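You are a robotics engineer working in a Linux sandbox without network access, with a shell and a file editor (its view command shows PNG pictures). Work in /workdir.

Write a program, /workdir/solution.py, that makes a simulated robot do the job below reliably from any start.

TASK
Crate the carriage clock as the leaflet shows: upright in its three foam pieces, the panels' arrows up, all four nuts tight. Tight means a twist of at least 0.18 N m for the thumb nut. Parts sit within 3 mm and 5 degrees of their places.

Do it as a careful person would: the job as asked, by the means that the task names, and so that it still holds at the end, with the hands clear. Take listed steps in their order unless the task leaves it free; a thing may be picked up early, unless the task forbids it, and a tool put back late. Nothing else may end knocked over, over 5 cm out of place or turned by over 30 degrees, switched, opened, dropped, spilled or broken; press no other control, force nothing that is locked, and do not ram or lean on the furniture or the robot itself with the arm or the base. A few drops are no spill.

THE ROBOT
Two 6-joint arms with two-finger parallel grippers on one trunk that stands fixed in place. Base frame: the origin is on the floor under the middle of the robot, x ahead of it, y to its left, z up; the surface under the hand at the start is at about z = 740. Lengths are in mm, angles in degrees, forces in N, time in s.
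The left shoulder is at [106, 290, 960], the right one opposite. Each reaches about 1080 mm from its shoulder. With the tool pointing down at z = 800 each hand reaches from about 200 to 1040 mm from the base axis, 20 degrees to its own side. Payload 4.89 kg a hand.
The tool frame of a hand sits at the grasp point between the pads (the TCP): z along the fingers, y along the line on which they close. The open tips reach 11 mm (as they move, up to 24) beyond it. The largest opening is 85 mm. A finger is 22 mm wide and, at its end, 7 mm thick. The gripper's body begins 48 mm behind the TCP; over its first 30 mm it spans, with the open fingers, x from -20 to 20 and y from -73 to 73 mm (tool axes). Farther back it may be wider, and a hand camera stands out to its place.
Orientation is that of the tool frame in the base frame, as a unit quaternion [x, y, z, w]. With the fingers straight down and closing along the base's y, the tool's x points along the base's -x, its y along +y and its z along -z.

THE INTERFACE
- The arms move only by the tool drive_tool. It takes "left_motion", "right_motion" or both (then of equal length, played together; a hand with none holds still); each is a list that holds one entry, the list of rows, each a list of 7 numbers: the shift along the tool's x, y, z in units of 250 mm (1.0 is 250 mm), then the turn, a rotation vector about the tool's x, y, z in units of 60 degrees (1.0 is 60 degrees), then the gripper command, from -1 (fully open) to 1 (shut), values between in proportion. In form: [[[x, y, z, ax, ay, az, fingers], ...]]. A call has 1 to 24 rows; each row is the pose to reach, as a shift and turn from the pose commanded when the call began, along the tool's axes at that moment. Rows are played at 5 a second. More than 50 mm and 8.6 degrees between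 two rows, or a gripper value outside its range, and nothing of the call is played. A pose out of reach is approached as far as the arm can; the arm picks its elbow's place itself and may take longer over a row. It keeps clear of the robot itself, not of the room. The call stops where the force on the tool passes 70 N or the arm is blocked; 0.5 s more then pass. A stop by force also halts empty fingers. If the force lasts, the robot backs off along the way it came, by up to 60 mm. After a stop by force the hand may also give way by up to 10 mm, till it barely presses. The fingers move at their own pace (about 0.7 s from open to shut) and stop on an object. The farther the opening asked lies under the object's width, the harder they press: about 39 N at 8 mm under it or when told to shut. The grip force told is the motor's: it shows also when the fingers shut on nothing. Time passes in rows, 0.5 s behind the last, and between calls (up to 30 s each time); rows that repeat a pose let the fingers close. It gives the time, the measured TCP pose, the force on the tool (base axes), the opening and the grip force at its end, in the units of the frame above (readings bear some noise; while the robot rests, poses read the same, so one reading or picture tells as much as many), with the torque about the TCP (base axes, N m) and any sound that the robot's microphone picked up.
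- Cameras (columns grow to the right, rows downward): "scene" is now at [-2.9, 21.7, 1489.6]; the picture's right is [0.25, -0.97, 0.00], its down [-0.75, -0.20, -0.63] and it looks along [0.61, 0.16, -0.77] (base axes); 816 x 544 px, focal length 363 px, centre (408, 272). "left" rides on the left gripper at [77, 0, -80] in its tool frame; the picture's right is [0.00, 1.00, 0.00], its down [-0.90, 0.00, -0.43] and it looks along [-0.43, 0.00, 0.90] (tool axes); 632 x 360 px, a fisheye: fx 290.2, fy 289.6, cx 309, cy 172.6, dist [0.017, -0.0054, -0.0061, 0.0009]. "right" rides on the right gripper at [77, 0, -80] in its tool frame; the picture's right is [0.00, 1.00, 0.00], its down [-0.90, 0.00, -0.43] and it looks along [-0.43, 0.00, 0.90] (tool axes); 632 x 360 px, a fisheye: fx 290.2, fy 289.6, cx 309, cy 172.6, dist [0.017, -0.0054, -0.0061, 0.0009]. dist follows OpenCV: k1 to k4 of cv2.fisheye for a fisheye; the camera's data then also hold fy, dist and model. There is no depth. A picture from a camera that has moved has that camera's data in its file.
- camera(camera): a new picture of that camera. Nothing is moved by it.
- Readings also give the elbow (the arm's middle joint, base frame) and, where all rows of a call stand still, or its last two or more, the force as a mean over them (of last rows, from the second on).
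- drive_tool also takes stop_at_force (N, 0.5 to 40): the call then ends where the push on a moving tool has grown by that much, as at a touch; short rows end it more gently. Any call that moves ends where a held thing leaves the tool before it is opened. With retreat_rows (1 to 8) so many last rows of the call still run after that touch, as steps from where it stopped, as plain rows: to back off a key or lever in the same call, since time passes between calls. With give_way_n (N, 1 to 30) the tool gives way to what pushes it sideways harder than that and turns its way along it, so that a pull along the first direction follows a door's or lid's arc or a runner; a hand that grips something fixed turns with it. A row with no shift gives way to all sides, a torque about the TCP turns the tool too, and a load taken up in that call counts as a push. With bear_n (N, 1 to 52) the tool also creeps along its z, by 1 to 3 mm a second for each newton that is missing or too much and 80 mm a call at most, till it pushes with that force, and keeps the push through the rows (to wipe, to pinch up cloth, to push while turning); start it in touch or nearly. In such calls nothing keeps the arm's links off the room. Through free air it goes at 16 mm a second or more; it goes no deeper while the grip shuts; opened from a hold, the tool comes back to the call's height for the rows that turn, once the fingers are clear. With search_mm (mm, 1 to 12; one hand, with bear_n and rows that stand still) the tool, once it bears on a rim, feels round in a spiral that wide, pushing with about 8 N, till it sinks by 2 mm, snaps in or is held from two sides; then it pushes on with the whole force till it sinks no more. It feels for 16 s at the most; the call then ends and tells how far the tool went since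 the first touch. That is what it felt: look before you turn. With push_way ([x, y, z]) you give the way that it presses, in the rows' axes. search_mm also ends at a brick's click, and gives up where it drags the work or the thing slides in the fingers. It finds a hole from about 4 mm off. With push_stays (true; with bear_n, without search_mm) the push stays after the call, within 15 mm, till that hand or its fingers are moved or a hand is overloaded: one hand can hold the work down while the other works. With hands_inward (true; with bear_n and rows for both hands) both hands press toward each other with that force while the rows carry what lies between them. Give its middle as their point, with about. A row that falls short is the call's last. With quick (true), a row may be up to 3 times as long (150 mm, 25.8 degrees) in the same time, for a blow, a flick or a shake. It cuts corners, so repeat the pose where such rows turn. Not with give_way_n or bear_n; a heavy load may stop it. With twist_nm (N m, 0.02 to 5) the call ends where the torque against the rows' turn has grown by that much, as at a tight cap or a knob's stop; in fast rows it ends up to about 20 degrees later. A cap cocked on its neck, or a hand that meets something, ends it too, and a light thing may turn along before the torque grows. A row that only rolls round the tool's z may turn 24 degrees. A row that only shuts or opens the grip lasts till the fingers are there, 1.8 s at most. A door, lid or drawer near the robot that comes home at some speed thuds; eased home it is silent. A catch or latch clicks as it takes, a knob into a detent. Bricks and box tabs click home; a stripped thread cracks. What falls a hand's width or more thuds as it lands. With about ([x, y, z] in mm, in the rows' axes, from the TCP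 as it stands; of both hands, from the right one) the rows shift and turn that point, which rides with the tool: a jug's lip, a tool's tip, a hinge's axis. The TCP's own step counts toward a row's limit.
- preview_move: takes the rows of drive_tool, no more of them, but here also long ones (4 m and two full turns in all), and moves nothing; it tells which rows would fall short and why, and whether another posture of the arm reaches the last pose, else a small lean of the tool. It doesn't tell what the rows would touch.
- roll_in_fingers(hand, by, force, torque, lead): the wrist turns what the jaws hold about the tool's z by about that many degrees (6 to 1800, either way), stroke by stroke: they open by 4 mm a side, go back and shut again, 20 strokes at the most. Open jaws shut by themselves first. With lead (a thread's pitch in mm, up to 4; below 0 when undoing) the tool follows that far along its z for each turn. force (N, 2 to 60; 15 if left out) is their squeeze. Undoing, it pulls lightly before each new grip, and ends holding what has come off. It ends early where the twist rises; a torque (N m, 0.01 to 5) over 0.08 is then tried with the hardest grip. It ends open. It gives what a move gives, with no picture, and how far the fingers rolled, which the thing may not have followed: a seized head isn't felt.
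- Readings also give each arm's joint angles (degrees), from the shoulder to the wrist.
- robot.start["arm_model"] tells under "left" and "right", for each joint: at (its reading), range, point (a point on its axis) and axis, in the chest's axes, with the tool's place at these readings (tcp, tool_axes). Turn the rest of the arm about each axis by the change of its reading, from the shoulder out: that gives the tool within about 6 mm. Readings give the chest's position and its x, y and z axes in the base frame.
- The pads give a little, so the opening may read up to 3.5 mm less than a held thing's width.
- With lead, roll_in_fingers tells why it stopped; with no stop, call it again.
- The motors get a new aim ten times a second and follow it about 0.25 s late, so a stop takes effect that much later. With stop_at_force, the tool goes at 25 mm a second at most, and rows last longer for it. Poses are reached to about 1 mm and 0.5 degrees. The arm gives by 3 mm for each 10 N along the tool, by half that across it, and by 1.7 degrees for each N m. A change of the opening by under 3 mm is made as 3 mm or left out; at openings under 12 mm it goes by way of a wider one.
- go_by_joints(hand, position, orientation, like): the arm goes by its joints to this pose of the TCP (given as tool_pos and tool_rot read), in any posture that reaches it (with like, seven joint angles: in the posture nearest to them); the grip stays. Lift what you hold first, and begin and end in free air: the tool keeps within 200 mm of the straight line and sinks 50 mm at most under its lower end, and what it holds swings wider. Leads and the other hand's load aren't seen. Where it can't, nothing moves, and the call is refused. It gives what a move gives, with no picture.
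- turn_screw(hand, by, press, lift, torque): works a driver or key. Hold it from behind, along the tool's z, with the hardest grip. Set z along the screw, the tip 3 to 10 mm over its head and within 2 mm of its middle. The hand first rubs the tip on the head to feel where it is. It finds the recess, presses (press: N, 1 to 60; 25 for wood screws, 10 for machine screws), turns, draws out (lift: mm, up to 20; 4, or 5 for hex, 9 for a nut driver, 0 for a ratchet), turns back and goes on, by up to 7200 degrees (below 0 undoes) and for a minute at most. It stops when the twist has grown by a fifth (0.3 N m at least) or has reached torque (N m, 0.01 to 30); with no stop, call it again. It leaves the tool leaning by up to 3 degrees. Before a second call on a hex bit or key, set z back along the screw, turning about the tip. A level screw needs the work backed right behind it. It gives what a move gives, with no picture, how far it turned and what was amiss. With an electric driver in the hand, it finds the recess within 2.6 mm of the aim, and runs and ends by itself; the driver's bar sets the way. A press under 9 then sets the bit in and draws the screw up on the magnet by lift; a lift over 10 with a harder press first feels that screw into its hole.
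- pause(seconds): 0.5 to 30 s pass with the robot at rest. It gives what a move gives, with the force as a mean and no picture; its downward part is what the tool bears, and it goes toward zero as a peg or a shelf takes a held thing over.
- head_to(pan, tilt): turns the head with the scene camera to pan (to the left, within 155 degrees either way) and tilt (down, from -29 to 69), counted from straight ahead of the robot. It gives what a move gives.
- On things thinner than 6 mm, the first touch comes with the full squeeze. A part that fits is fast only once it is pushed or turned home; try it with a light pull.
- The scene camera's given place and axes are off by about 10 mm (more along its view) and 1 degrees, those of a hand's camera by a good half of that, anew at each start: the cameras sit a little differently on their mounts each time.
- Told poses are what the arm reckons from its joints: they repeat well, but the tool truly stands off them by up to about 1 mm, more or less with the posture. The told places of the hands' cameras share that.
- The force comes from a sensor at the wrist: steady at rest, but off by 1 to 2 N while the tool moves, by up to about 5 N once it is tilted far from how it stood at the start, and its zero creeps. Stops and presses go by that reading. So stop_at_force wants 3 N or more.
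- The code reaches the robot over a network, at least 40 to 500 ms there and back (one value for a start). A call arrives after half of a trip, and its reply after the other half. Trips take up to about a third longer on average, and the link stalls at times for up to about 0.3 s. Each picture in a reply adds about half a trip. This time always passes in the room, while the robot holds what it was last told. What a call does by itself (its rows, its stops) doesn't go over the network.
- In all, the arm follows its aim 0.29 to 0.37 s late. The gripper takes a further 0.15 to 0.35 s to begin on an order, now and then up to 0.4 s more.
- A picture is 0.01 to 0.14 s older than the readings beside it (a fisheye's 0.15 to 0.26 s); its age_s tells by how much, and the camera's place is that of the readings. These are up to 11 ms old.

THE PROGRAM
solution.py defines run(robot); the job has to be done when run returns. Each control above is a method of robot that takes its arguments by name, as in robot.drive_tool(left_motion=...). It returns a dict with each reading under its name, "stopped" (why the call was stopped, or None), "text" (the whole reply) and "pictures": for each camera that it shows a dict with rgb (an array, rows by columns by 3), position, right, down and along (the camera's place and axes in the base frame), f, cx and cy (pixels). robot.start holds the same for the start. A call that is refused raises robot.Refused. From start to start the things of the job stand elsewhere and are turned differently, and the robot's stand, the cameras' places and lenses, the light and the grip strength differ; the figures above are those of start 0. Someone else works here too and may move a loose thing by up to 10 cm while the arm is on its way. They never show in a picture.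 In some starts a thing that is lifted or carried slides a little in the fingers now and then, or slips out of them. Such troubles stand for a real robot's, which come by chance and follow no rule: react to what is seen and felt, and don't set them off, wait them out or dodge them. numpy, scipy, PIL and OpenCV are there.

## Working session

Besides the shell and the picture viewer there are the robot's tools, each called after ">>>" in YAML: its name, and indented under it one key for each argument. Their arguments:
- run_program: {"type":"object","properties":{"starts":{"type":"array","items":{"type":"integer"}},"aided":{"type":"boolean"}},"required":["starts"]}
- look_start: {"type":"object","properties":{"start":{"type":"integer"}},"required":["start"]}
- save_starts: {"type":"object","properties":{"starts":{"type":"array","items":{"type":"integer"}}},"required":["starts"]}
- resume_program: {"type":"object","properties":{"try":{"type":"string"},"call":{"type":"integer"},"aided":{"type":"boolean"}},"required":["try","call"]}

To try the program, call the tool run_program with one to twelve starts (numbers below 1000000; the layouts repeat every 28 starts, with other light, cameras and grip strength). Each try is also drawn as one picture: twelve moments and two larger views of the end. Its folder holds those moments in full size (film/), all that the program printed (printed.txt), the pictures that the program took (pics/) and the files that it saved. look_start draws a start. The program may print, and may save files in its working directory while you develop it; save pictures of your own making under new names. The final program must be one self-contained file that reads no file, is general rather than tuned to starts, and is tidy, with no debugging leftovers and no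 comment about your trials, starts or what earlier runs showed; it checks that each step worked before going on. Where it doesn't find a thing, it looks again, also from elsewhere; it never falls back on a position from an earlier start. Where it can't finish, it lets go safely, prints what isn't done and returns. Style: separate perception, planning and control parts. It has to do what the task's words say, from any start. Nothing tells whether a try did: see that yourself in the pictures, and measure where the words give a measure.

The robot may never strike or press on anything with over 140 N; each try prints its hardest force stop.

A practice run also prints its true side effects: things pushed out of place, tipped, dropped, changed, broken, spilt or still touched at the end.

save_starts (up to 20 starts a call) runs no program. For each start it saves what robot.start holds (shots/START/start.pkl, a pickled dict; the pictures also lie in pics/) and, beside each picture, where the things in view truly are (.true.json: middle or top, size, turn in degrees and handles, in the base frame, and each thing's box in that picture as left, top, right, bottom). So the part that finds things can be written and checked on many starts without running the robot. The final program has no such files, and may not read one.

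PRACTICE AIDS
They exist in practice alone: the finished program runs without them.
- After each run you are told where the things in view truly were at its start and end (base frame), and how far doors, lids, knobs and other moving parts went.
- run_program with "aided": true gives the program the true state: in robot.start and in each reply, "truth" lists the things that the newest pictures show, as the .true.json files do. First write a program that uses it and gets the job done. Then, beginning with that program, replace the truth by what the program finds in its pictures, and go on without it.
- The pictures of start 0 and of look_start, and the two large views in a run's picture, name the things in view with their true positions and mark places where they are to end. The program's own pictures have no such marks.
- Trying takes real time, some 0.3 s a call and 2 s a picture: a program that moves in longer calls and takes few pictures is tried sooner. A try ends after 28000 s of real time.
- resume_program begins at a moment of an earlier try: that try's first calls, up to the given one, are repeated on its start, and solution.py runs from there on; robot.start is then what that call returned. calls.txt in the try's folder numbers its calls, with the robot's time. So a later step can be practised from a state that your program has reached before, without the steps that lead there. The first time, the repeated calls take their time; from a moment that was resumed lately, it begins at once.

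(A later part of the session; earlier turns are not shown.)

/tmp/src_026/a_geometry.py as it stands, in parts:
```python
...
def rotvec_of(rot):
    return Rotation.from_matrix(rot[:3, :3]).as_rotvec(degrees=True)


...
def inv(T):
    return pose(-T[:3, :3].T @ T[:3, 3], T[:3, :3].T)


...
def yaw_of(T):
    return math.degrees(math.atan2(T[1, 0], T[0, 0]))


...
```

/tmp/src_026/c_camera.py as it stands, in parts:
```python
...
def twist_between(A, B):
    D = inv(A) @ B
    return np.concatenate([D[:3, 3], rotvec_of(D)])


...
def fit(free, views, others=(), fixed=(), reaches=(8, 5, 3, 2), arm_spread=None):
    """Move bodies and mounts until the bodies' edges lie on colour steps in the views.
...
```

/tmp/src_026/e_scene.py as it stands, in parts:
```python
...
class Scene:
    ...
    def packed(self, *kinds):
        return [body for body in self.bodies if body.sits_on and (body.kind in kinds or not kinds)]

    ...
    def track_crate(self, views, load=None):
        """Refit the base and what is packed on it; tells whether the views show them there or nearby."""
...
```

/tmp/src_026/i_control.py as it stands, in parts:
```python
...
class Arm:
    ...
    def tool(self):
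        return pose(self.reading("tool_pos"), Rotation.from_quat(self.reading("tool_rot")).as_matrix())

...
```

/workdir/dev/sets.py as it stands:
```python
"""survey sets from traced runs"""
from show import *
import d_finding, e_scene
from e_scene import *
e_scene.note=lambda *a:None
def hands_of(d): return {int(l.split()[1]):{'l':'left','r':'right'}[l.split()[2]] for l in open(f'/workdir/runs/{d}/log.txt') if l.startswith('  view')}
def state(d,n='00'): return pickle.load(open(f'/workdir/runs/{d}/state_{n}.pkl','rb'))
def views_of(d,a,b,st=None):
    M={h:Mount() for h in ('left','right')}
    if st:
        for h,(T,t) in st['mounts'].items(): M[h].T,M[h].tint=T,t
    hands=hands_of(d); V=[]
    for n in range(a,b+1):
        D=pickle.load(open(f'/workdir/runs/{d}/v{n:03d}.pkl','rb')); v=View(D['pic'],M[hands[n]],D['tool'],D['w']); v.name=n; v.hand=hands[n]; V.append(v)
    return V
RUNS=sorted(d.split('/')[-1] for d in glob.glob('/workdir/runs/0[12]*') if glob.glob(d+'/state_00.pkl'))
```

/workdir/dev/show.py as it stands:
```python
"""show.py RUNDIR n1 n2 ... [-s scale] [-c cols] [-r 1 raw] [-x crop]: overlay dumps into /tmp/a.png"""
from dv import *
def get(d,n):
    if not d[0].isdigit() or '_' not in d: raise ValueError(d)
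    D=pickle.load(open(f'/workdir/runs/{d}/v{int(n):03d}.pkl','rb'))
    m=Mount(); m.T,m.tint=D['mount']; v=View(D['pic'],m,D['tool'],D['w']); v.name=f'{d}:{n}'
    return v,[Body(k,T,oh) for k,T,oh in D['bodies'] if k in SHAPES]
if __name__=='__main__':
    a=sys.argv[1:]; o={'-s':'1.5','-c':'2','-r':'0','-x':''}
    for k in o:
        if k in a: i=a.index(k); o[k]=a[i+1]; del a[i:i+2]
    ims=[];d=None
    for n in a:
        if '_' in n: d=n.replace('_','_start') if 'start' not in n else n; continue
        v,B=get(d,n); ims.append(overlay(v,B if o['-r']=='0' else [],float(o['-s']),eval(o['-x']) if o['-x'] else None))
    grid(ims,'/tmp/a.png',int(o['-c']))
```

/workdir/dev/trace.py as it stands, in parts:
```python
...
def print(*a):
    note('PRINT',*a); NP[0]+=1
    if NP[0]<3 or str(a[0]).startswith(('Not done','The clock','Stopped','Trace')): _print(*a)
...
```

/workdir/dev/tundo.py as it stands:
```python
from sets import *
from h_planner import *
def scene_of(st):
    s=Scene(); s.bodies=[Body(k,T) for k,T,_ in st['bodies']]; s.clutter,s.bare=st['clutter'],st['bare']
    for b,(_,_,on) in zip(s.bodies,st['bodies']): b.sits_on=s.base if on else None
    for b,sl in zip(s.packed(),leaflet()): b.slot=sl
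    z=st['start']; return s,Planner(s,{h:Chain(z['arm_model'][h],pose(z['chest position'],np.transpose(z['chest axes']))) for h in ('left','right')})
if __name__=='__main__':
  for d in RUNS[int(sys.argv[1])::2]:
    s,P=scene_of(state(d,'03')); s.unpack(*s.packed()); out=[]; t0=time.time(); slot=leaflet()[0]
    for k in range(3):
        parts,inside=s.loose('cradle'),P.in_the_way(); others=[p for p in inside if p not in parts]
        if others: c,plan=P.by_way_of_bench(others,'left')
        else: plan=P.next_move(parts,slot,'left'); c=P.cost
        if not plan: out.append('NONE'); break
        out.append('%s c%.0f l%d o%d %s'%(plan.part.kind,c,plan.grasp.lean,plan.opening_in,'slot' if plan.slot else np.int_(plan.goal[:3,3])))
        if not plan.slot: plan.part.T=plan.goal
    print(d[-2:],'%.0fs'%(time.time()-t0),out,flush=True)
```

```bash
cd /workdir && W=175 dev/lg 026 115 "===== 3 post" | sed 's/ c\[[^]]*\]//' | grep -v "^  view" | cut -c1-175 | head -190
```

```text
===== 3 post call 97 t 244.6 real 648
== plan post left slot [597  -6 803] tilt 0 lean 0 heading 10 open 48 48 cost 2.1
   #98 drive l  18 t 250.5 [596.5 -6.0 959.0] F[-0.1 0.4 0.2] w 47.5 0.0   e[-0.7 0.1 0.5] a0.1
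  track post [0.85] [-0.51 -0.36 -0.91 -0.01  0.01  0.87]
   #100 drive l saf=4.0 2 t 254.5 [597.8 -5.9 904.8] F[-0.3 0.1 0.0] w 47.5 0.1   e[0.2 -0.2 0.2] a0.4
  track post [0.83] [-0.57 -0.14  0.3   0.03 -0.01 -0.32]
   #102 drive l saf=4.0 8 t 258.5 [598.2 -4.8 862.6] F[-0.1 -0.1 -0.2] w 47.5 0.0   e[0.1 0.6 -0.3] a0.1
  short [-0.18  0.56  0.31 -0.05  0.1   0.03]
   #103 drive l  2 t 260.6 [598.2 -4.7 862.8] F[-0.4 0.0 0.0] w 30.0 40.6   e[0.0 0.1 0.2] a0.0
   #104 drive l saf=4.0 4 t 266.3 [598.1 -4.5 979.4] F[-0.4 0.6 -0.8] w 30.0 41.2   e[-0.1 0.2 0.0] a0.0
  load post [0.75 0.81 0.79 0.75] [-0.38  0.06  0.2   0.38  0.19 -0.01]
   #106 drive l  19 t 272.0 [743.0 213.6 1049.4] F[-0.4 0.4 -0.6] w 30.0 40.2   e[-1.0 0.5 -0.0] a0.5
  load post [0.84 0.82 0.81 0.77] [ 0.03  0.    0.    0.    0.   -0.  ]
  crate [0.8] 557 [ 0.22 -0.55  0.67  0.   -0.06  0.13]
  off 1.02 [  0.37  -0.5  -11.21]
   #108 drive l saf=5 2 t 274.5 [743.2 212.7 1038.1] F[-0.3 0.2 -0.4] w 30.0 40.8   e[-0.2 -0.4 -0.1] a0.3
  load post [0.84 0.82 0.81 0.77] [ 0.03  0.   -0.    0.    0.   -0.  ]
  crate [0.79] 507 [-0.05 -0.39  0.55 -0.04 -0.06 -0.02]
  off 0.69 [-0.07  0.43 -0.08]
   #110 drive l saf=9 17 t 283.1 [743.2 213.0 915.5] F[0.2 0.3 -0.5] w 30.0 40.9   e[0.1 -0.1 -0.7] a0.3
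   #111 drive l saf=9 16 t 288.0 [743.2 212.7 881.1] F[-0.6 0.7 3.1] w 30.0 41.3   e[0.1 -0.4 2.6] a0.3
  height 0.08
   #112 drive l  2 t 290.1 [743.0 212.8 879.3] F[-0.6 0.2 -0.2] w 48.5 0.0   e[-0.2 0.1 -1.8] a0.0
   #113 drive l  11 t 293.4 [742.4 212.7 937.4] F[-0.5 0.3 -0.2] w 48.5 0.2   e[-0.6 -0.1 -1.9] a0.0
  crate [0.8] 638 [-0.35 -0.22  1.2   0.02 -0.06  0.18]
  track post [0.83] [-1.06 -0.18 -1.19 -0.21  0.6   0.24]
  seated post 0.79 False [ 0.09  0.57 -0.   -0.    0.   -0.36]
===== 4 post call 114 t 293.4 real 781
== plan post left slot [594 -80 803] tilt 0 lean 0 heading -69 open 48 48 cost 4.08
   #115 drive l  19 t 299.3 [595.2 -81.4 957.7] F[-0.7 0.2 -0.2] w 48.5 0.1   e[1.1 -0.6 -0.9] a0.5
  track post [0.8] [ 0.6   0.37 -0.93  0.02 -0.04  0.09]
   #117 drive l saf=4.0 2 t 303.2 [594.4 -79.7 905.0] F[-0.4 0.1 -0.3] w 48.5 0.1   e[-0.1 0.6 0.3] a0.4
  track post [0.83] [-0.03 -0.05  0.26  0.02  0.01  0.23]
   #119 drive l saf=4.0 8 t 307.1 [594.7 -80.8 862.9] F[-0.4 0.3 -0.1] w 48.5 0.0   e[0.2 -0.4 -0.0] a0.3
  short [-0.49  0.03  0.04 -0.29  0.17 -0.03]
   #120 drive l  2 t 309.2 [594.7 -80.9 863.1] F[-0.6 0.4 -0.5] w 30.0 41.3   e[0.0 -0.1 0.2] a0.3
   #121 drive l saf=4.0 4 t 315.0 [594.7 -80.0 979.9] F[-0.4 -0.1 -0.7] w 30.0 40.4   e[0.0 0.9 0.1] a0.0
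  load post [0.8  0.81 0.79 0.76] [-0.49  0.04 -0.13  0.15  0.37 -0.11]
   #123 drive l  18 t 320.4 [675.1 77.0 1048.5] F[-0.1 -0.1 -1.0] w 30.0 40.4   e[0.4 0.1 -1.3] a0.2
   #124 drive l  5 t 322.6 [743.6 76.7 1050.3] F[-0.8 -0.2 -0.3] w 30.0 40.7   e[0.1 -0.2 0.5] a0.6
  load post [0.85 0.84 0.82 0.78] [-0.08 -0.03 -0.   -0.    0.   -0.  ]
  crate [0.76] 620 [ 0.73 -0.04  0.47 -0.01 -0.01  0.01]
  off 1.21 [ -0.16  -0.58 -12.28]
   #126 drive l saf=5 2 t 325.1 [743.4 76.7 1037.8] F[-0.9 0.1 -0.7] w 30.0 41.4   e[-0.0 0.6 -0.2] a0.3
  load post [0.85 0.84 0.83 0.79] [ 0.01  0.01 -0.   -0.    0.    0.  ]
  crate [0.76] 625 [-0.16 -0.21  0.4  -0.01 -0.01 -0.28]
  off 1.42 [-0.47 -0.79  0.13]
   #128 drive l saf=9 17 t 331.8 [742.6 76.4 963.2] F[0.1 -0.2 3.0] w 30.0 41.5 r14 (left hand): TOUCH  
  height 82.27
   #129 drive l saf=9 20 t 334.2 [743.8 75.8 944.5] F[1.3 -0.5 3.5] w 30.0 41.2 r2 (left hand): TOUCH  
  height 63.57
   #130 drive l saf=9 19 t 335.5 [743.4 75.6 944.5] F[0.3 -0.5 1.6] w 30.0 41.0 r1 (left hand): TOUCH  
  height 63.57
  load post [0.61 0.61 0.59 0.56 0.51 0.59 0.54 0.48 0.55] [-1.11  0.11  1.63  0.08  0.35 -0.2 ]
   #132 drive l saf=9 9 t 338.4 [743.3 75.4 947.1] F[-0.2 -0.6 3.6] w 30.0 40.7 r5 (left hand): TOUCH  
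   #133 drive l saf=9 7 t 340.1 [743.1 75.4 946.1] F[0.1 0.5 0.6] w 30.0 40.7 r4 (left hand): TOUCH  
  peck 9.1
   #134 drive l saf=9 9 t 342.4 [744.2 75.3 946.2] F[0.0 0.0 1.3] w 30.0 40.5 r6 (left hand): TOUCH  
   #135 drive l saf=9 7 t 344.8 [745.1 76.8 938.9] F[0.4 -1.2 4.9] w 30.0 40.9   e[0.7 0.5 1.9] a0.4
  peck 1.9
   #136 drive l saf=9 19 t 346.2 [745.1 76.5 938.5] F[-0.1 0.3 2.0] w 30.0 41.2 r1 (left hand): TOUCH  
  height 55.96
   #137 drive l saf=9 19 t 348.5 [744.6 76.1 925.5] F[0.7 -0.2 6.8] w 30.0 40.1 r4 (left hand): TOUCH  
  height 42.96
   #138 drive l saf=9 19 t 349.8 [744.2 76.1 925.3] F[-0.5 -0.3 5.3] w 30.0 40.5 r1 (left hand): TOUCH  
  height 42.76
  load post [0.48 0.56 0.54 0.51 0.48 0.48 0.49 0.49 0.48] [-3.15  0.05  3.23 -0.03 -0.36 -0.21]
   #140 drive l saf=9 9 t 352.7 [745.5 75.6 927.1] F[-1.0 -0.6 5.9] w 30.0 40.4 r6 (left hand): TOUCH  
   #141 drive l saf=9 7 t 354.3 [745.5 75.4 927.3] F[-0.5 0.2 2.6] w 30.0 40.9 r4 (left hand): TOUCH  
  peck 9.5
   #142 drive l saf=9 9 t 356.3 [745.6 76.3 929.1] F[-0.2 -0.1 1.9] w 30.0 41.0 r5 (left hand): TOUCH  
   #143 drive l saf=9 8 t 358.1 [745.5 76.4 928.8] F[0.0 -0.1 3.2] w 30.0 40.8 r4 (left hand): TOUCH  
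  peck 11.0
   #144 drive l saf=9 9 t 360.5 [744.5 74.8 925.7] F[-0.1 0.2 3.2] w 30.0 40.7 r7 (left hand): TOUCH  
  peck 7.9
   #145 drive l saf=9 10 t 363.4 [744.7 77.5 924.6] F[0.1 -0.5 4.0] w 30.0 40.7 r9 (left hand): TOUCH  
  peck 6.8
   #146 drive l saf=9 9 t 365.5 [743.1 75.9 927.1] F[0.4 -1.1 4.7] w 30.0 41.0 r6 (left hand): TOUCH  
   #147 drive l saf=9 7 t 367.1 [743.0 76.2 927.7] F[-0.1 -0.8 5.1] w 30.0 41.0 r4 (left hand): TOUCH  
  peck 9.9
   #148 drive l saf=9 9 t 369.6 [742.6 77.2 925.2] F[0.1 -0.5 3.7] w 30.0 40.7 r8 (left hand): TOUCH  
  peck 7.4
   #149 drive l saf=9 10 t 371.5 [745.6 75.8 926.9] F[-3.5 -0.4 7.7] w 30.0 40.7 r5 (left hand): TOUCH  
   #150 drive l saf=9 7 t 373.7 [748.2 75.9 925.2] F[0.1 -0.1 4.1] w 30.5 40.6 r6 (left hand): TOUCH  
  peck 7.4
   #151 drive l saf=9 10 t 376.1 [745.1 72.9 926.7] F[-0.6 -0.2 3.2] w 30.5 40.6 r7 (left hand): TOUCH  
   #152 drive l saf=9 6 t 378.2 [744.6 73.2 923.9] F[-0.7 0.2 3.6] w 30.5 39.9 r6 (left hand): TOUCH  
  peck 6.1
   #153 drive l saf=9 10 t 380.6 [746.4 77.5 927.5] F[-0.1 -0.7 2.3] w 30.5 40.4 r7 (left hand): TOUCH  
   #154 drive l saf=9 7 t 383.1 [746.7 79.1 923.2] F[0.1 -0.5 1.6] w 30.7 40.8 r7 (left hand): TOUCH  
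  peck 5.4
   #155 drive l saf=9 10 t 386.0 [742.4 73.8 922.8] F[0.2 -0.1 1.2] w 30.7 40.4 r10 (left hand): TOUCH  
  peck 5.0
   #156 drive l saf=9 18 t 388.5 [742.4 73.8 920.6] F[0.3 -0.8 4.1] w 31.2 40.6 r6 (left hand): TOUCH  
  height 34.84
   #157 drive l saf=9 16 t 389.9 [741.9 73.9 921.3] F[-0.3 -0.4 2.6] w 31.7 40.3 r2 (left hand): TOUCH  
  height 35.54
  load post [0.39 0.45 0.38 0.41 0.32 0.39 0.38 0.38 0.39] [-2.38 -0.03 -1.76  0.28 -0.52 -0.29]
   #159 drive l saf=9 9 t 392.9 [743.6 74.0 923.4] F[-0.3 -0.3 4.8] w 31.7 40.4 r6 (left hand): TOUCH  
   #160 drive l saf=9 7 t 395.4 [743.7 73.3 920.1] F[0.5 0.1 3.9] w 31.9 39.6 r7 (left hand): TOUCH  
  peck 6.3
   #161 drive l saf=9 8 t 397.8 [743.9 74.6 920.2] F[-1.6 -0.3 10.7] w 32.4 39.5 r7 (left hand): TOUCH  
  peck 6.4
   #162 drive l saf=9 9 t 400.6 [742.7 73.0 916.6] F[0.4 0.4 3.0] w 32.4 39.9   e[0.7 0.1 2.8] a0.4
  peck 2.8
   #163 drive l saf=9 14 t 402.9 [742.4 73.2 908.8] F[0.7 -0.5 4.9] w 33.6 39.3 r3 (left hand): TOUCH  
  height 24.78
   #164 drive l saf=9 13 t 404.1 [742.0 72.5 911.7] F[-0.3 -0.3 2.0] w 34.1 39.9 r1 (left hand): TOUCH  
  height 27.68
  load post [0.38 0.38 0.45 0.33 0.37 0.26 0.28 0.34 0.27] [ 0.62  0.17 -0.99 -0.49 -0.16  0.05]
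   #166 drive l  2 t 407.9 [742.0 72.4 914.3] F[-0.4 0.3 0.9] w 48.0 0.0   e[0.0 -0.1 2.6] a0.4
SETBACK insert the post left the fingers
PRINT post: the post left the fingers
   #167 drive l  14 t 411.8 [674.5 72.8 1006.8] F[0.4 -0.4 -0.7] w 48.0 0.1   e[0.0 0.4 -3.2] a0.4
   #169 drive l  14 t 416.3 [675.0 122.2 1000.5] F[0.0 0.7 -0.3] w 48.0 0.1   e[0.5 0.6 0.5] a0.2
   #171 drive l  10 t 420.1 [672.8 129.8 1019.5] F[-0.1 0.5 -0.1] w 48.0 0.2   e[-0.3 -0.5 -0.5] a0.4
   #173 drive l  9 t 423.6 [674.0 72.2 969.2] F[-0.3 0.3 -0.4] w 48.0 0.0   e[-0.5 -0.2 -0.8] a0.3
   #175 drive l  9 t 427.2 [673.0 14.7 1020.6] F[-0.4 0.4 -0.2] w 48.0 0.1   e[-0.1 0.2 0.6] a0.2
   #177 drive l  9 t 430.6 [674.3 23.0 999.9] F[-0.1 0.0 -0.1] w 48.0 0.2   e[-0.2 -0.2 -0.1] a0.1
  crate [0.37 0.54 0.47] 5534 [ 5.04  3.84 -0.17 -0.   -0.14  0.97]
FOUND lacking {} low []
===== 4 post call 178 t 430.6 real 1360
== plan post left slot [748  71 909] tilt 0 lean 0 heading -0 open 48 48 cost 2.99
   #179 drive l  19 t 448.5 [749.5 72.2 1064.8] F[-0.6 0.1 -0.5] w 48.0 0.1   e[-0.1 0.1 0.4] a0.4
  track post [0.75] [ 0.17  0.35  0.03  0.28 -0.15  0.54]
   #181 drive l saf=4.0 2 t 452.4 [749.4 72.0 1011.8] F[0.0 -0.1 0.6] w 48.0 0.1   e[-0.1 0.1 0.3] a0.4
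  track post [0.79] [ 0.07 -0.36 -0.1  -0.03  0.17 -0.22]
   #183 drive l saf=4.0 9 t 456.5 [749.7 71.7 968.9] F[-0.1 0.2 0.6] w 48.0 0.0   e[0.2 -0.4 -0.5] a0.2
  short [-0.22 -0.39  0.47  0.05  0.18 -0.12]
   #184 drive l  2 t 458.6 [749.6 71.7 969.1] F[-0.4 0.0 0.4] w 30.0 40.8   e[-0.1 0.0 0.2] a0.0
   #185 drive l saf=4.0 3 t 462.6 [749.1 71.8 1042.0] F[-0.6 0.5 -0.5] w 30.0 41.2   e[-0.5 0.1 0.5] a0.0
  load post [0.68 0.78 0.77 0.72] [-1.03 -0.33  0.49 -0.65  0.41 -0.14]
   #187 drive l  2 t 464.9 [747.2 72.8 1048.4] F[-0.5 0.1 -1.0] w 30.0 41.1   e[0.1 0.1 -0.3] a0.3
  load post [0.83 0.81 0.8  0.75] [-0.01 -0.02 -0.   -0.    0.   -0.  ]
  crate [0.7] 582 [ 1.12  2.34  0.26  0.   -0.    0.89]
  off 4.2 [  3.29  -0.42 -10.41]
   #189 drive l saf=5 3 t 467.5 [750.4 72.1 1037.8] F[0.1 0.2 -0.7] w 30.0 40.7   e[-0.1 -0.3 -0.2] a0.2
  load post [0.8  0.79 0.78 0.73] [ 0.01 -0.01  0.   -0.    0.   -0.  ]
  crate [0.7] 567 [0.32 0.68 0.1  0.01 0.   0.06]
  off 1.12 [0.84 0.06 0.03]
   #191 drive l saf=9 17 t 471.1 [751.1 72.4 1027.6] F[-0.8 -0.1 1.0] w 30.0 40.8 r7 (left hand): TOUCH  
  height 146.77
   #192 drive l saf=9 15 t 473.0 [750.7 72.3 1027.6] F[-0.6 0.2 0.6] w 30.0 41.1 r4 (left hand): TOUCH  
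  height 146.77
  load post [0.79 0.78 0.76 0.72] [ 0.   -0.01  0.    0.    0.   -0.  ]
   #194 drive l saf=9 9 t 476.7 [752.8 70.6 1027.7] F[-0.1 0.4 0.2] w 30.0 40.5 r9 (left hand): TOUCH  
   #195 drive l saf=9 6 t 478.9 [752.6 70.9 1027.7] F[-0.4 0.6 0.7] w 30.0 40.7 r6 (left hand): TOUCH  
  peck 7.6
   #196 drive l saf=9 9 t 481.5 [753.0 72.3 1027.6] F[-0.7 0.6 0.6] w 30.0 40.5 r9 (left hand): TOUCH  
  peck 7.5
   #197 drive l saf=9 10 t 484.4 [751.1 71.0 1027.7] F[-0.1 0.4 0.6] w 30.0 40.6 r10 (left hand): TOUCH  
  peck 7.6
   #198 drive l saf=9 10 t 487.4 [751.4 73.2 1027.6] F[-0.4 0.3 1.1] w 30.0 41.0 r10 (left hand): TOUCH  
  peck 7.5
   #199 drive l saf=9 9 t 490.3 [750.1 72.3 1027.4] F[-0.5 -0.1 0.3] w 30.0 40.7 r9 (left hand): TOUCH  
  peck 7.3
   #200 drive l saf=9 9 t 493.1 [749.6 72.6 1027.4] F[-0.3 0.6 0.5] w 30.0 40.7 r9 (left hand): TOUCH  
  peck 7.3
   #201 drive l saf=9 10 t 496.1 [754.2 71.9 1027.5] F[-0.7 0.6 0.9] w 30.0 41.1 r10 (left hand): TOUCH  
  peck 7.4
   #202 drive l saf=9 10 t 499.1 [752.5 69.3 1027.7] F[-0.1 0.5 0.8] w 30.0 40.6 r10 (left hand): TOUCH  
  peck 7.6
   #203 drive l saf=9 10 t 502.1 [752.4 74.5 1027.7] F[-0.4 0.4 0.3] w 30.0 40.9 r10 (left hand): TOUCH  
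  peck 7.6
   #204 drive l saf=9 11 t 505.3 [749.9 70.2 1027.5] F[-0.4 0.5 0.8] w 30.0 40.9 r11 (left hand): TOUCH  
  peck 7.4
   #205 drive l saf=9 10 t 508.3 [749.9 74.9 1027.8] F[-0.1 0.6 0.4] w 30.0 40.7 r10 (left hand): TOUCH  
  peck 7.7
   #206 drive l saf=9 10 t 511.4 [748.9 72.3 1019.2] F[0.0 0.5 0.0] w 30.0 40.8   e[0.4 -0.5 -0.9] a0.3
  peck -0.9
   #207 drive l saf=9 14 t 516.7 [749.3 71.9 948.1] F[0.4 0.4 2.6] w 30.0 40.8 r9 (left hand): TOUCH  
  height 67.27
   #208 drive l saf=9 19 t 518.6 [748.8 72.9 939.3] F[0.3 0.1 5.1] w 30.0 41.1 r1 (left hand): TOUCH  
  height 58.47
   #209 drive l saf=9 19 t 520.1 [748.6 72.7 938.5] F[0.1 -0.4 2.8] w 30.0 40.6 r1 (left hand): TOUCH  
  height 57.67
  load post [0.42 0.59 0.56 0.54 0.34 0.53 0.51 0.5  0.33] [-1.18  0.43  0.22  0.61 -0.18  0.02]
   #211 drive l saf=9 9 t 523.5 [749.3 71.8 937.5] F[-0.6 0.1 0.3] w 30.0 40.6 r8 (left hand): TOUCH  
   #212 drive l saf=9 5 t 525.6 [749.3 72.1 931.8] F[-0.7 0.6 9.6] w 30.0 41.6   e[-0.3 0.3 0.8] a0.2
  peck 0.8
   #213 drive l saf=9 19 t 527.8 [749.8 71.9 921.5] F[-0.4 1.1 6.0] w 30.0 40.9 r4 (left hand): TOUCH  
  height 40.45
   #214 drive l saf=9 19 t 529.4 [749.1 71.7 921.4] F[0.6 0.7 1.8] w 30.0 40.8 r3 (left hand): TOUCH  
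  height 40.35
  load post [0.5  0.5  0.47 0.45 0.4  0.47 0.46 0.44 0.33] [-1.2   0.12 -1.11  0.21  0.02 -0.15]
   #216 drive l saf=9 9 t 531.6 [748.8 71.8 924.7] F[0.7 -0.1 1.8] w 30.0 40.4 r2 (left hand): TOUCH  
   #217 drive l saf=9 8 t 533.3 [749.3 71.8 925.4] F[0.5 -0.5 5.0] w 30.0 41.0 r4 (left hand): TOUCH  
  peck 11.5
   #218 drive l saf=9 9 t 535.7 [751.0 72.2 923.8] F[0.9 -0.9 6.3] w 30.5 40.4 r7 (left hand): TOUCH  
   #219 drive l saf=9 7 t 538.7 [750.3 71.8 917.8] F[1.3 -0.4 5.4] w 31.2 39.8 r7 (left hand): TOUCH  
```

```bash
cd /workdir && awk '/===== 4 post call 114/,/===== 4 post call 178/' runs/026_start115/log.txt | grep -n "view" | tr '\n' ' '; W=175 dev/lg 026 115 "===== 0 cradle" | sed 's/ c\[[^]]*\]//' | grep "seated\|height\|=====" | head -12
```

```text
4:  view 51 l 7:  view 52 l 13:  view 53 l 17:  view 54 l 22:  view 55 l 32:  view 56 l 46:  view 57 l 78:  view 58 l 91:  view 59 l 97:  view 60 l 99:  view 61 l 101:  view 62 l 103:  view 63 l 105:  view 64 l 107:  view 65 l ===== 0 cradle call 37 t 49.7 real 240
  height 0.03
  seated cradle 0.79 False [-0.08  0.12 -0.01 -0.    0.    0.18]
  seated cradle 0.79 False [-0.08  0.12 -0.01 -0.    0.    0.18]
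===== 1 clock call 56 t 130.7 real 392
  height -0.6
  seated clock 0.58 False [ 0.38 -0.22 -0.    0.    0.    0.65]
  seated cradle 0.79 False [-0.37 -0.17 -0.   -0.   -0.    0.23]
===== 2 collar call 79 t 192.7 real 531
  height 6.67
  seated collar 0.81 False [-0.23  1.02  0.    0.   -0.    0.25]
===== 3 post call 97 t 244.6 real 648
```

```bash
cd /workdir && dev/py dev/show.py 026_115 55 56 57 59 60 63 -s 1.5
```

```text
(no output)
```

View /tmp/a.png

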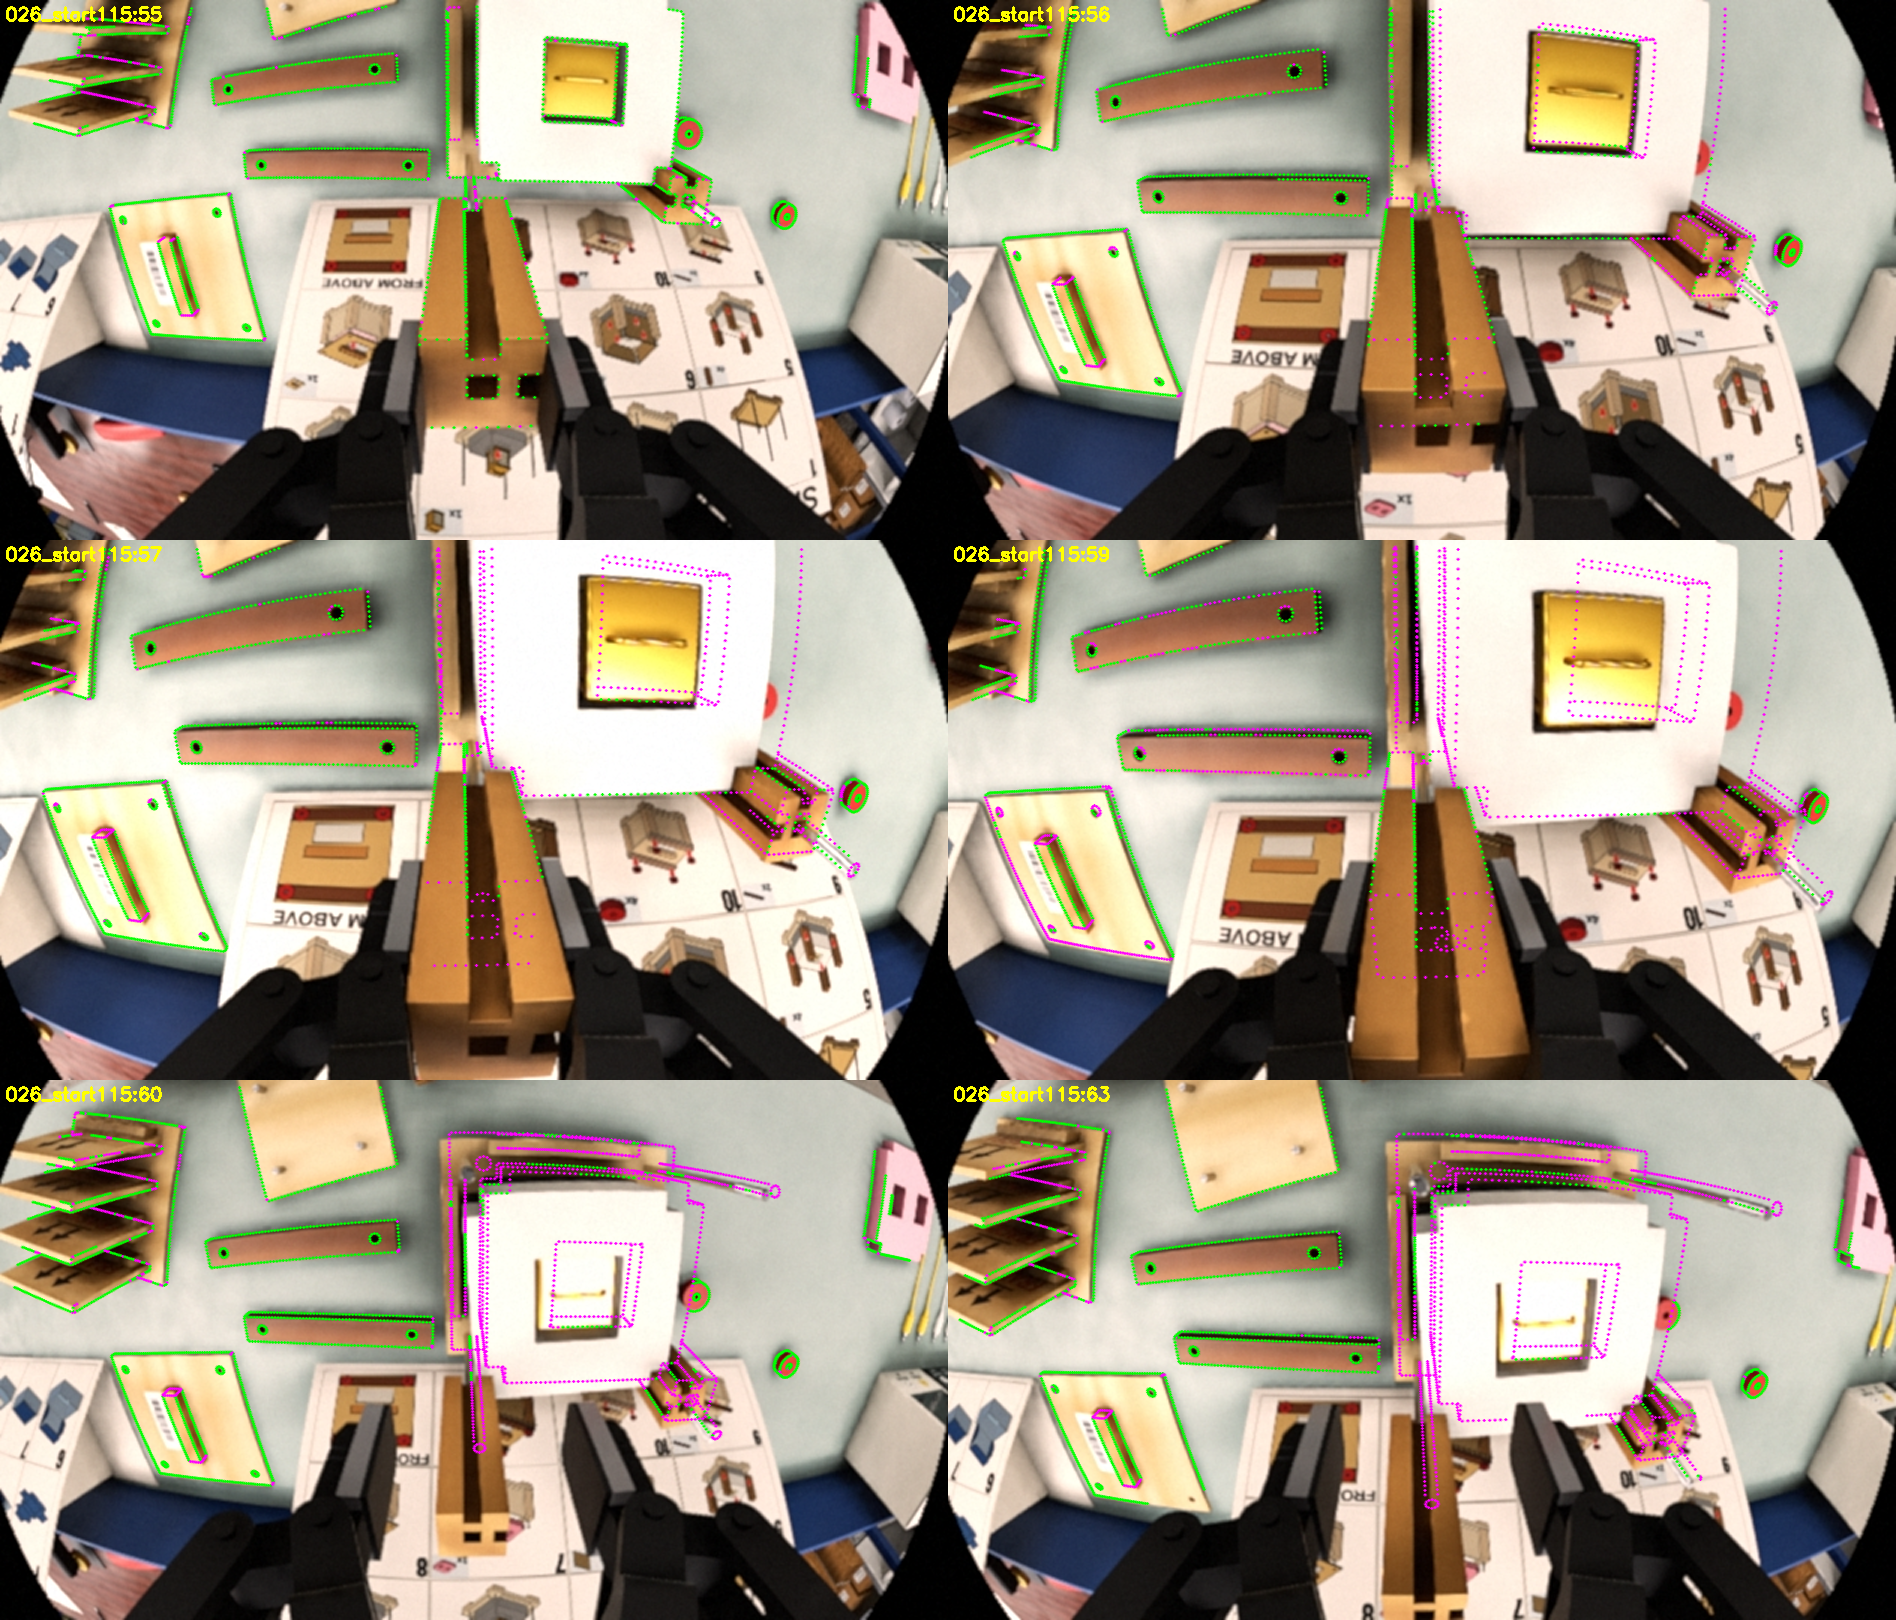

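```bash
cd /workdir && cat > /tmp/t.py <<'E'
import re,glob
for f in sorted(glob.glob('/workdir/runs/0[12]*/log.txt')):
    t=open(f).read()
    if '===== 3 post' not in t or '025_' in f: continue
    out=[]
    for k in ('cradle','collar'):
        m=re.findall(r'seated %s \S+ \S+ \[([^\]]*)\]'%k,t[:t.index('===== 3 post')])
        v=[float(x) for x in m[-1].split()] if m else [0]*6; out.append('%s(%.1f %.1f %.1f)'%(k[:2],v[0],v[1],v[5]))
    for seg in re.split(r'(?=^=====)',t,flags=re.M):
        m=re.match(r'===== (\d+) post',seg)
        if m and 'height' in seg:
            s=''.join(('%.0f '%float(a) if k=='height' else '.') for k,a in re.findall(r'^  (height|peck) (\S+)',seg,flags=re.M))
            out.append('%s:%s'%(m.group(1),s.strip()[:50]))
    print(f.split('/')[-2].replace('start',''),' | '.join(out))
E
python3 /tmp/t.py
```

```text
019_56 cr(-0.2 -0.0 -0.0) | co(0.4 -0.1 0.3) | 3:-1 | 4:0 | 5:1 | 6:0
019_57 cr(0.3 0.4 0.1) | co(0.3 0.5 -0.1) | 3:-0 | 4:-0 | 5:1 | 6:-0
019_58 cr(-0.2 0.1 0.4) | co(0.2 0.5 0.3) | 3:0 | 4:1 | 5:1 | 6:0
019_59 cr(-0.1 0.2 -0.3) | co(-0.5 -0.5 0.1) | 3:0 | 4:0 | 5:-0 | 6:0
019_60 cr(1.0 -0.1 0.1) | co(0.3 -0.5 -0.2) | 3:0 | 4:0 | 5:0 | 6:0
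019_61 cr(0.1 0.3 0.3) | co(0.1 -0.7 0.2) | 3:0 | 4:0 | 5:1 | 6:146 30 -2
019_63 cr(-0.4 -0.4 -0.1) | co(0.4 0.3 -0.1) | 3:-1 | 4:-0 | 5:-1 | 6:-0
019_64 cr(0.3 0.4 -0.3) | co(0.0 -0.4 0.1) | 3:0 | 4:0 | 5:-0 | 6:-0
019_65 cr(-0.5 0.0 0.1) | co(0.1 0.2 -0.0) | 3:0 | 4:-0 | 5:-0 | 6:3
019_66 cr(-0.1 -0.2 0.2) | co(-0.2 -0.2 0.1) | 3:1 | 4:7 -0 | 5:0 | 6:0
019_69 cr(0.1 0.5 0.1) | co(0.7 0.7 0.1) | 3:0 | 4:1 | 5:-0 | 6:-0
019_70 cr(0.1 -0.3 -0.3) | co(-0.4 -0.3 0.0) | 3:1 | 4:147 147 .-0 | 5:-0 | 6:-0
022_74 cr(-0.2 -0.3 0.1) | co(-0.4 0.5 0.3) | 3:1 | 4:0 | 5:0 | 6:0
022_79 cr(0.6 -0.2 -0.3) | co(-0.2 -0.0 -0.3) | 3:-0 | 4:-0 | 5:0
022_82 cr(0.2 -0.2 -0.1) | co(1.0 0.6 0.1) | 3:0 | 4:-0 | 5:0 | 6:-0
022_83 cr(0.2 -0.1 0.1) | co(-0.3 -0.1 0.2) | 3:0 | 4:0 | 5:0 | 6:0
022_86 cr(0.1 0.5 0.2) | co(-0.6 0.3 0.3) | 3:1 | 4:0 | 5:0 | 6:-0
026_113 cr(-0.1 -0.1 0.3) | co(0.1 0.1 0.1) | 3:-1 | 4:-0 | 5:0 | 6:-0
026_115 cr(-0.4 -0.2 0.2) | co(-0.2 1.0 0.2) | 3:0 | 4:82 64 64 ..56 43 43 ..........35 36 ...25 28 | 4:147 147 ............67 58 58 .40 40 ..39 31 30 | 4:147 147 ............82 82 .76 67 64 64 ...55 41 68
026_118 cr(0.5 0.2 -0.4) | co(-0.2 0.1 -0.5) | 3:0 | 4:0 | 5:0 | 6:0
026_119 cr(-0.4 -0.2 0.2) | co(0.9 0.8 0.3) | 3:0 | 4:-0 | 5:-0 | 6:0
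026_120 cr(0.2 0.3 0.1) | co(-1.1 0.1 0.3) | 3:0 | 4:0 | 5:1 | 6:1
026_122 cr(0.5 -0.0 -0.0) | co(0.0 0.6 0.1) | 3:0 | 4:-0 | 5:-0 | 6:8 -0
026_124 cr(0.2 -0.4 -0.3) | co(0.6 -1.1 -0.4) | 3:-1 | 4:0 | 5:0 | 6:0
026_129 cr(-0.7 0.3 0.6) | co(-0.4 0.2 -0.5) | 3:0 | 4:-0 | 5:0 | 6:0
026_134 cr(0.3 0.1 -0.2) | co(0.8 0.3 0.4) | 3:1 | 4:0 | 5:0 | 6:0
026_135 cr(-0.4 0.1 0.2) | co(0.1 -0.2 -0.2) | 3:1 | 4:0 | 5:1 | 6:-0
026_136 cr(-0.2 0.9 -0.0) | co(-0.1 -0.2 -0.1) | 3:0 | 4:-0 | 5:-0 | 6:0
026_139 cr(-0.2 0.2 0.5) | co(-1.1 0.9 0.0) | 3:3 3 | 4:-0 | 5:-0 | 6:-0
```

```bash
cd /workdir && cat > /tmp/t.py <<'E'
from sets import *
from tundo import *
import re
def measure(d,ns,st):
    s,P=scene_of(st); V=[views_of(d,n,n,st)[0] for n in ns]
    load=[b for b in get(d,ns[-1])[1] if b.on_hand]
    s.track_crate(V[-1:],load[0] if load else None); out=[]
    loose=(3,3,.02,.02,.02,3)
    free={s.base:(2,2,.5,.08,.08,1),**{p:loose for p in s.packed('cradle','clock','collar')}}
    fit(free,V,s.bodies+load,reaches=(4,3,2,2))
    return ' '.join('%s(%.1f %.1f %.1f)'%(p.kind[:2],*twist_between(p.slot.T,p.T)[[0,1,5]]) for p in s.packed('cradle','clock','collar'))
d='026_start115'
t=open(f'/workdir/runs/{d}/log.txt').read()
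print(re.findall(r'===== \d+ \w+|view \d+',t[t.index('===== 2 collar'):t.index('===== 4 post call 178')]))
for ns,k in (([44],'03'),([48],'03'),([49],'03'),([50],'04'),([54],'04'),([55],'04')): print(ns,measure(d,ns,state(d,k)))
for n in (44,50,54,55):
    v,B=get(d,n); b=[x for x in B if x.kind=='base'][0]; print(n,[(x.kind,(inv(b.T)@x.T)[:3,3],round(yaw_of(inv(b.T)@x.T),1)) for x in B if x.kind in('collar','cradle')],[(x.T[:3,3],rotvec_of(inv(b.T)@v.tool@x.T)) for x in B if x.on_hand])
E
dev/py /tmp/t.py; dev/py dev/show.py 026_115 44 50 55 -s 3 -c 1 -x "(150,0,550,200)"
```

```text
['===== 2 collar', 'view 39', 'view 40', 'view 41', 'view 42', 'view 43', 'view 44', '===== 3 post', 'view 45', 'view 46', 'view 47', 'view 48', 'view 49', 'view 50', '===== 4 post', 'view 51', 'view 52', 'view 53', 'view 54', 'view 55', 'view 56', 'view 57', 'view 58', 'view 59', 'view 60', 'view 61', 'view 62', 'view 63', 'view 64', 'view 65']
[44] cr(-2.0 -0.1 0.3) cl(1.1 -0.4 0.1) co(-0.2 1.1 0.3)
[48] cr(-0.7 -0.1 -0.0) cl(-0.5 -1.3 -0.4) co(-0.5 0.4 0.1)
[49] cr(-0.6 -0.1 -0.1) cl(-0.4 -0.9 -0.4) co(-0.4 1.0 -0.0)
[50] cr(-0.6 -0.0 0.2) cl(-0.9 -0.0 -0.2) co(-0.3 0.9 0.2)
[54] cr(-0.3 -0.0 0.1) cl(0.6 0.1 0.3) co(-0.7 0.8 0.3)
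[55] cr(-0.3 -0.0 0.1) cl(0.8 0.1 0.4) co(-0.3 0.8 0.5)
44 [('cradle', array([-1.87, -0.13, 26.  ]), 0.3), ('collar', array([-0.23,  1.02, 60.  ]), 0.3)] []
50 [('cradle', array([-0.51, -0.02, 26.  ]), 0.2), ('collar', array([-0.24,  0.88, 60.  ]), 0.2)] []
54 [('cradle', array([-0.25, -0.01, 26.  ]), 0.1), ('collar', array([-0.76,  0.74, 60.  ]), 0.2)] [(array([ 0.13, -0.14, 59.53]), array([ -0.34,   0.57, 179.57]))]
55 [('cradle', array([-0.13, -0.  , 26.  ]), 0.1), ('collar', array([-0.49,  0.85, 60.  ]), 0.4)] [(array([ 0.15, -0.13, 59.53]), array([   0.27,    0.22, -179.65]))]
```

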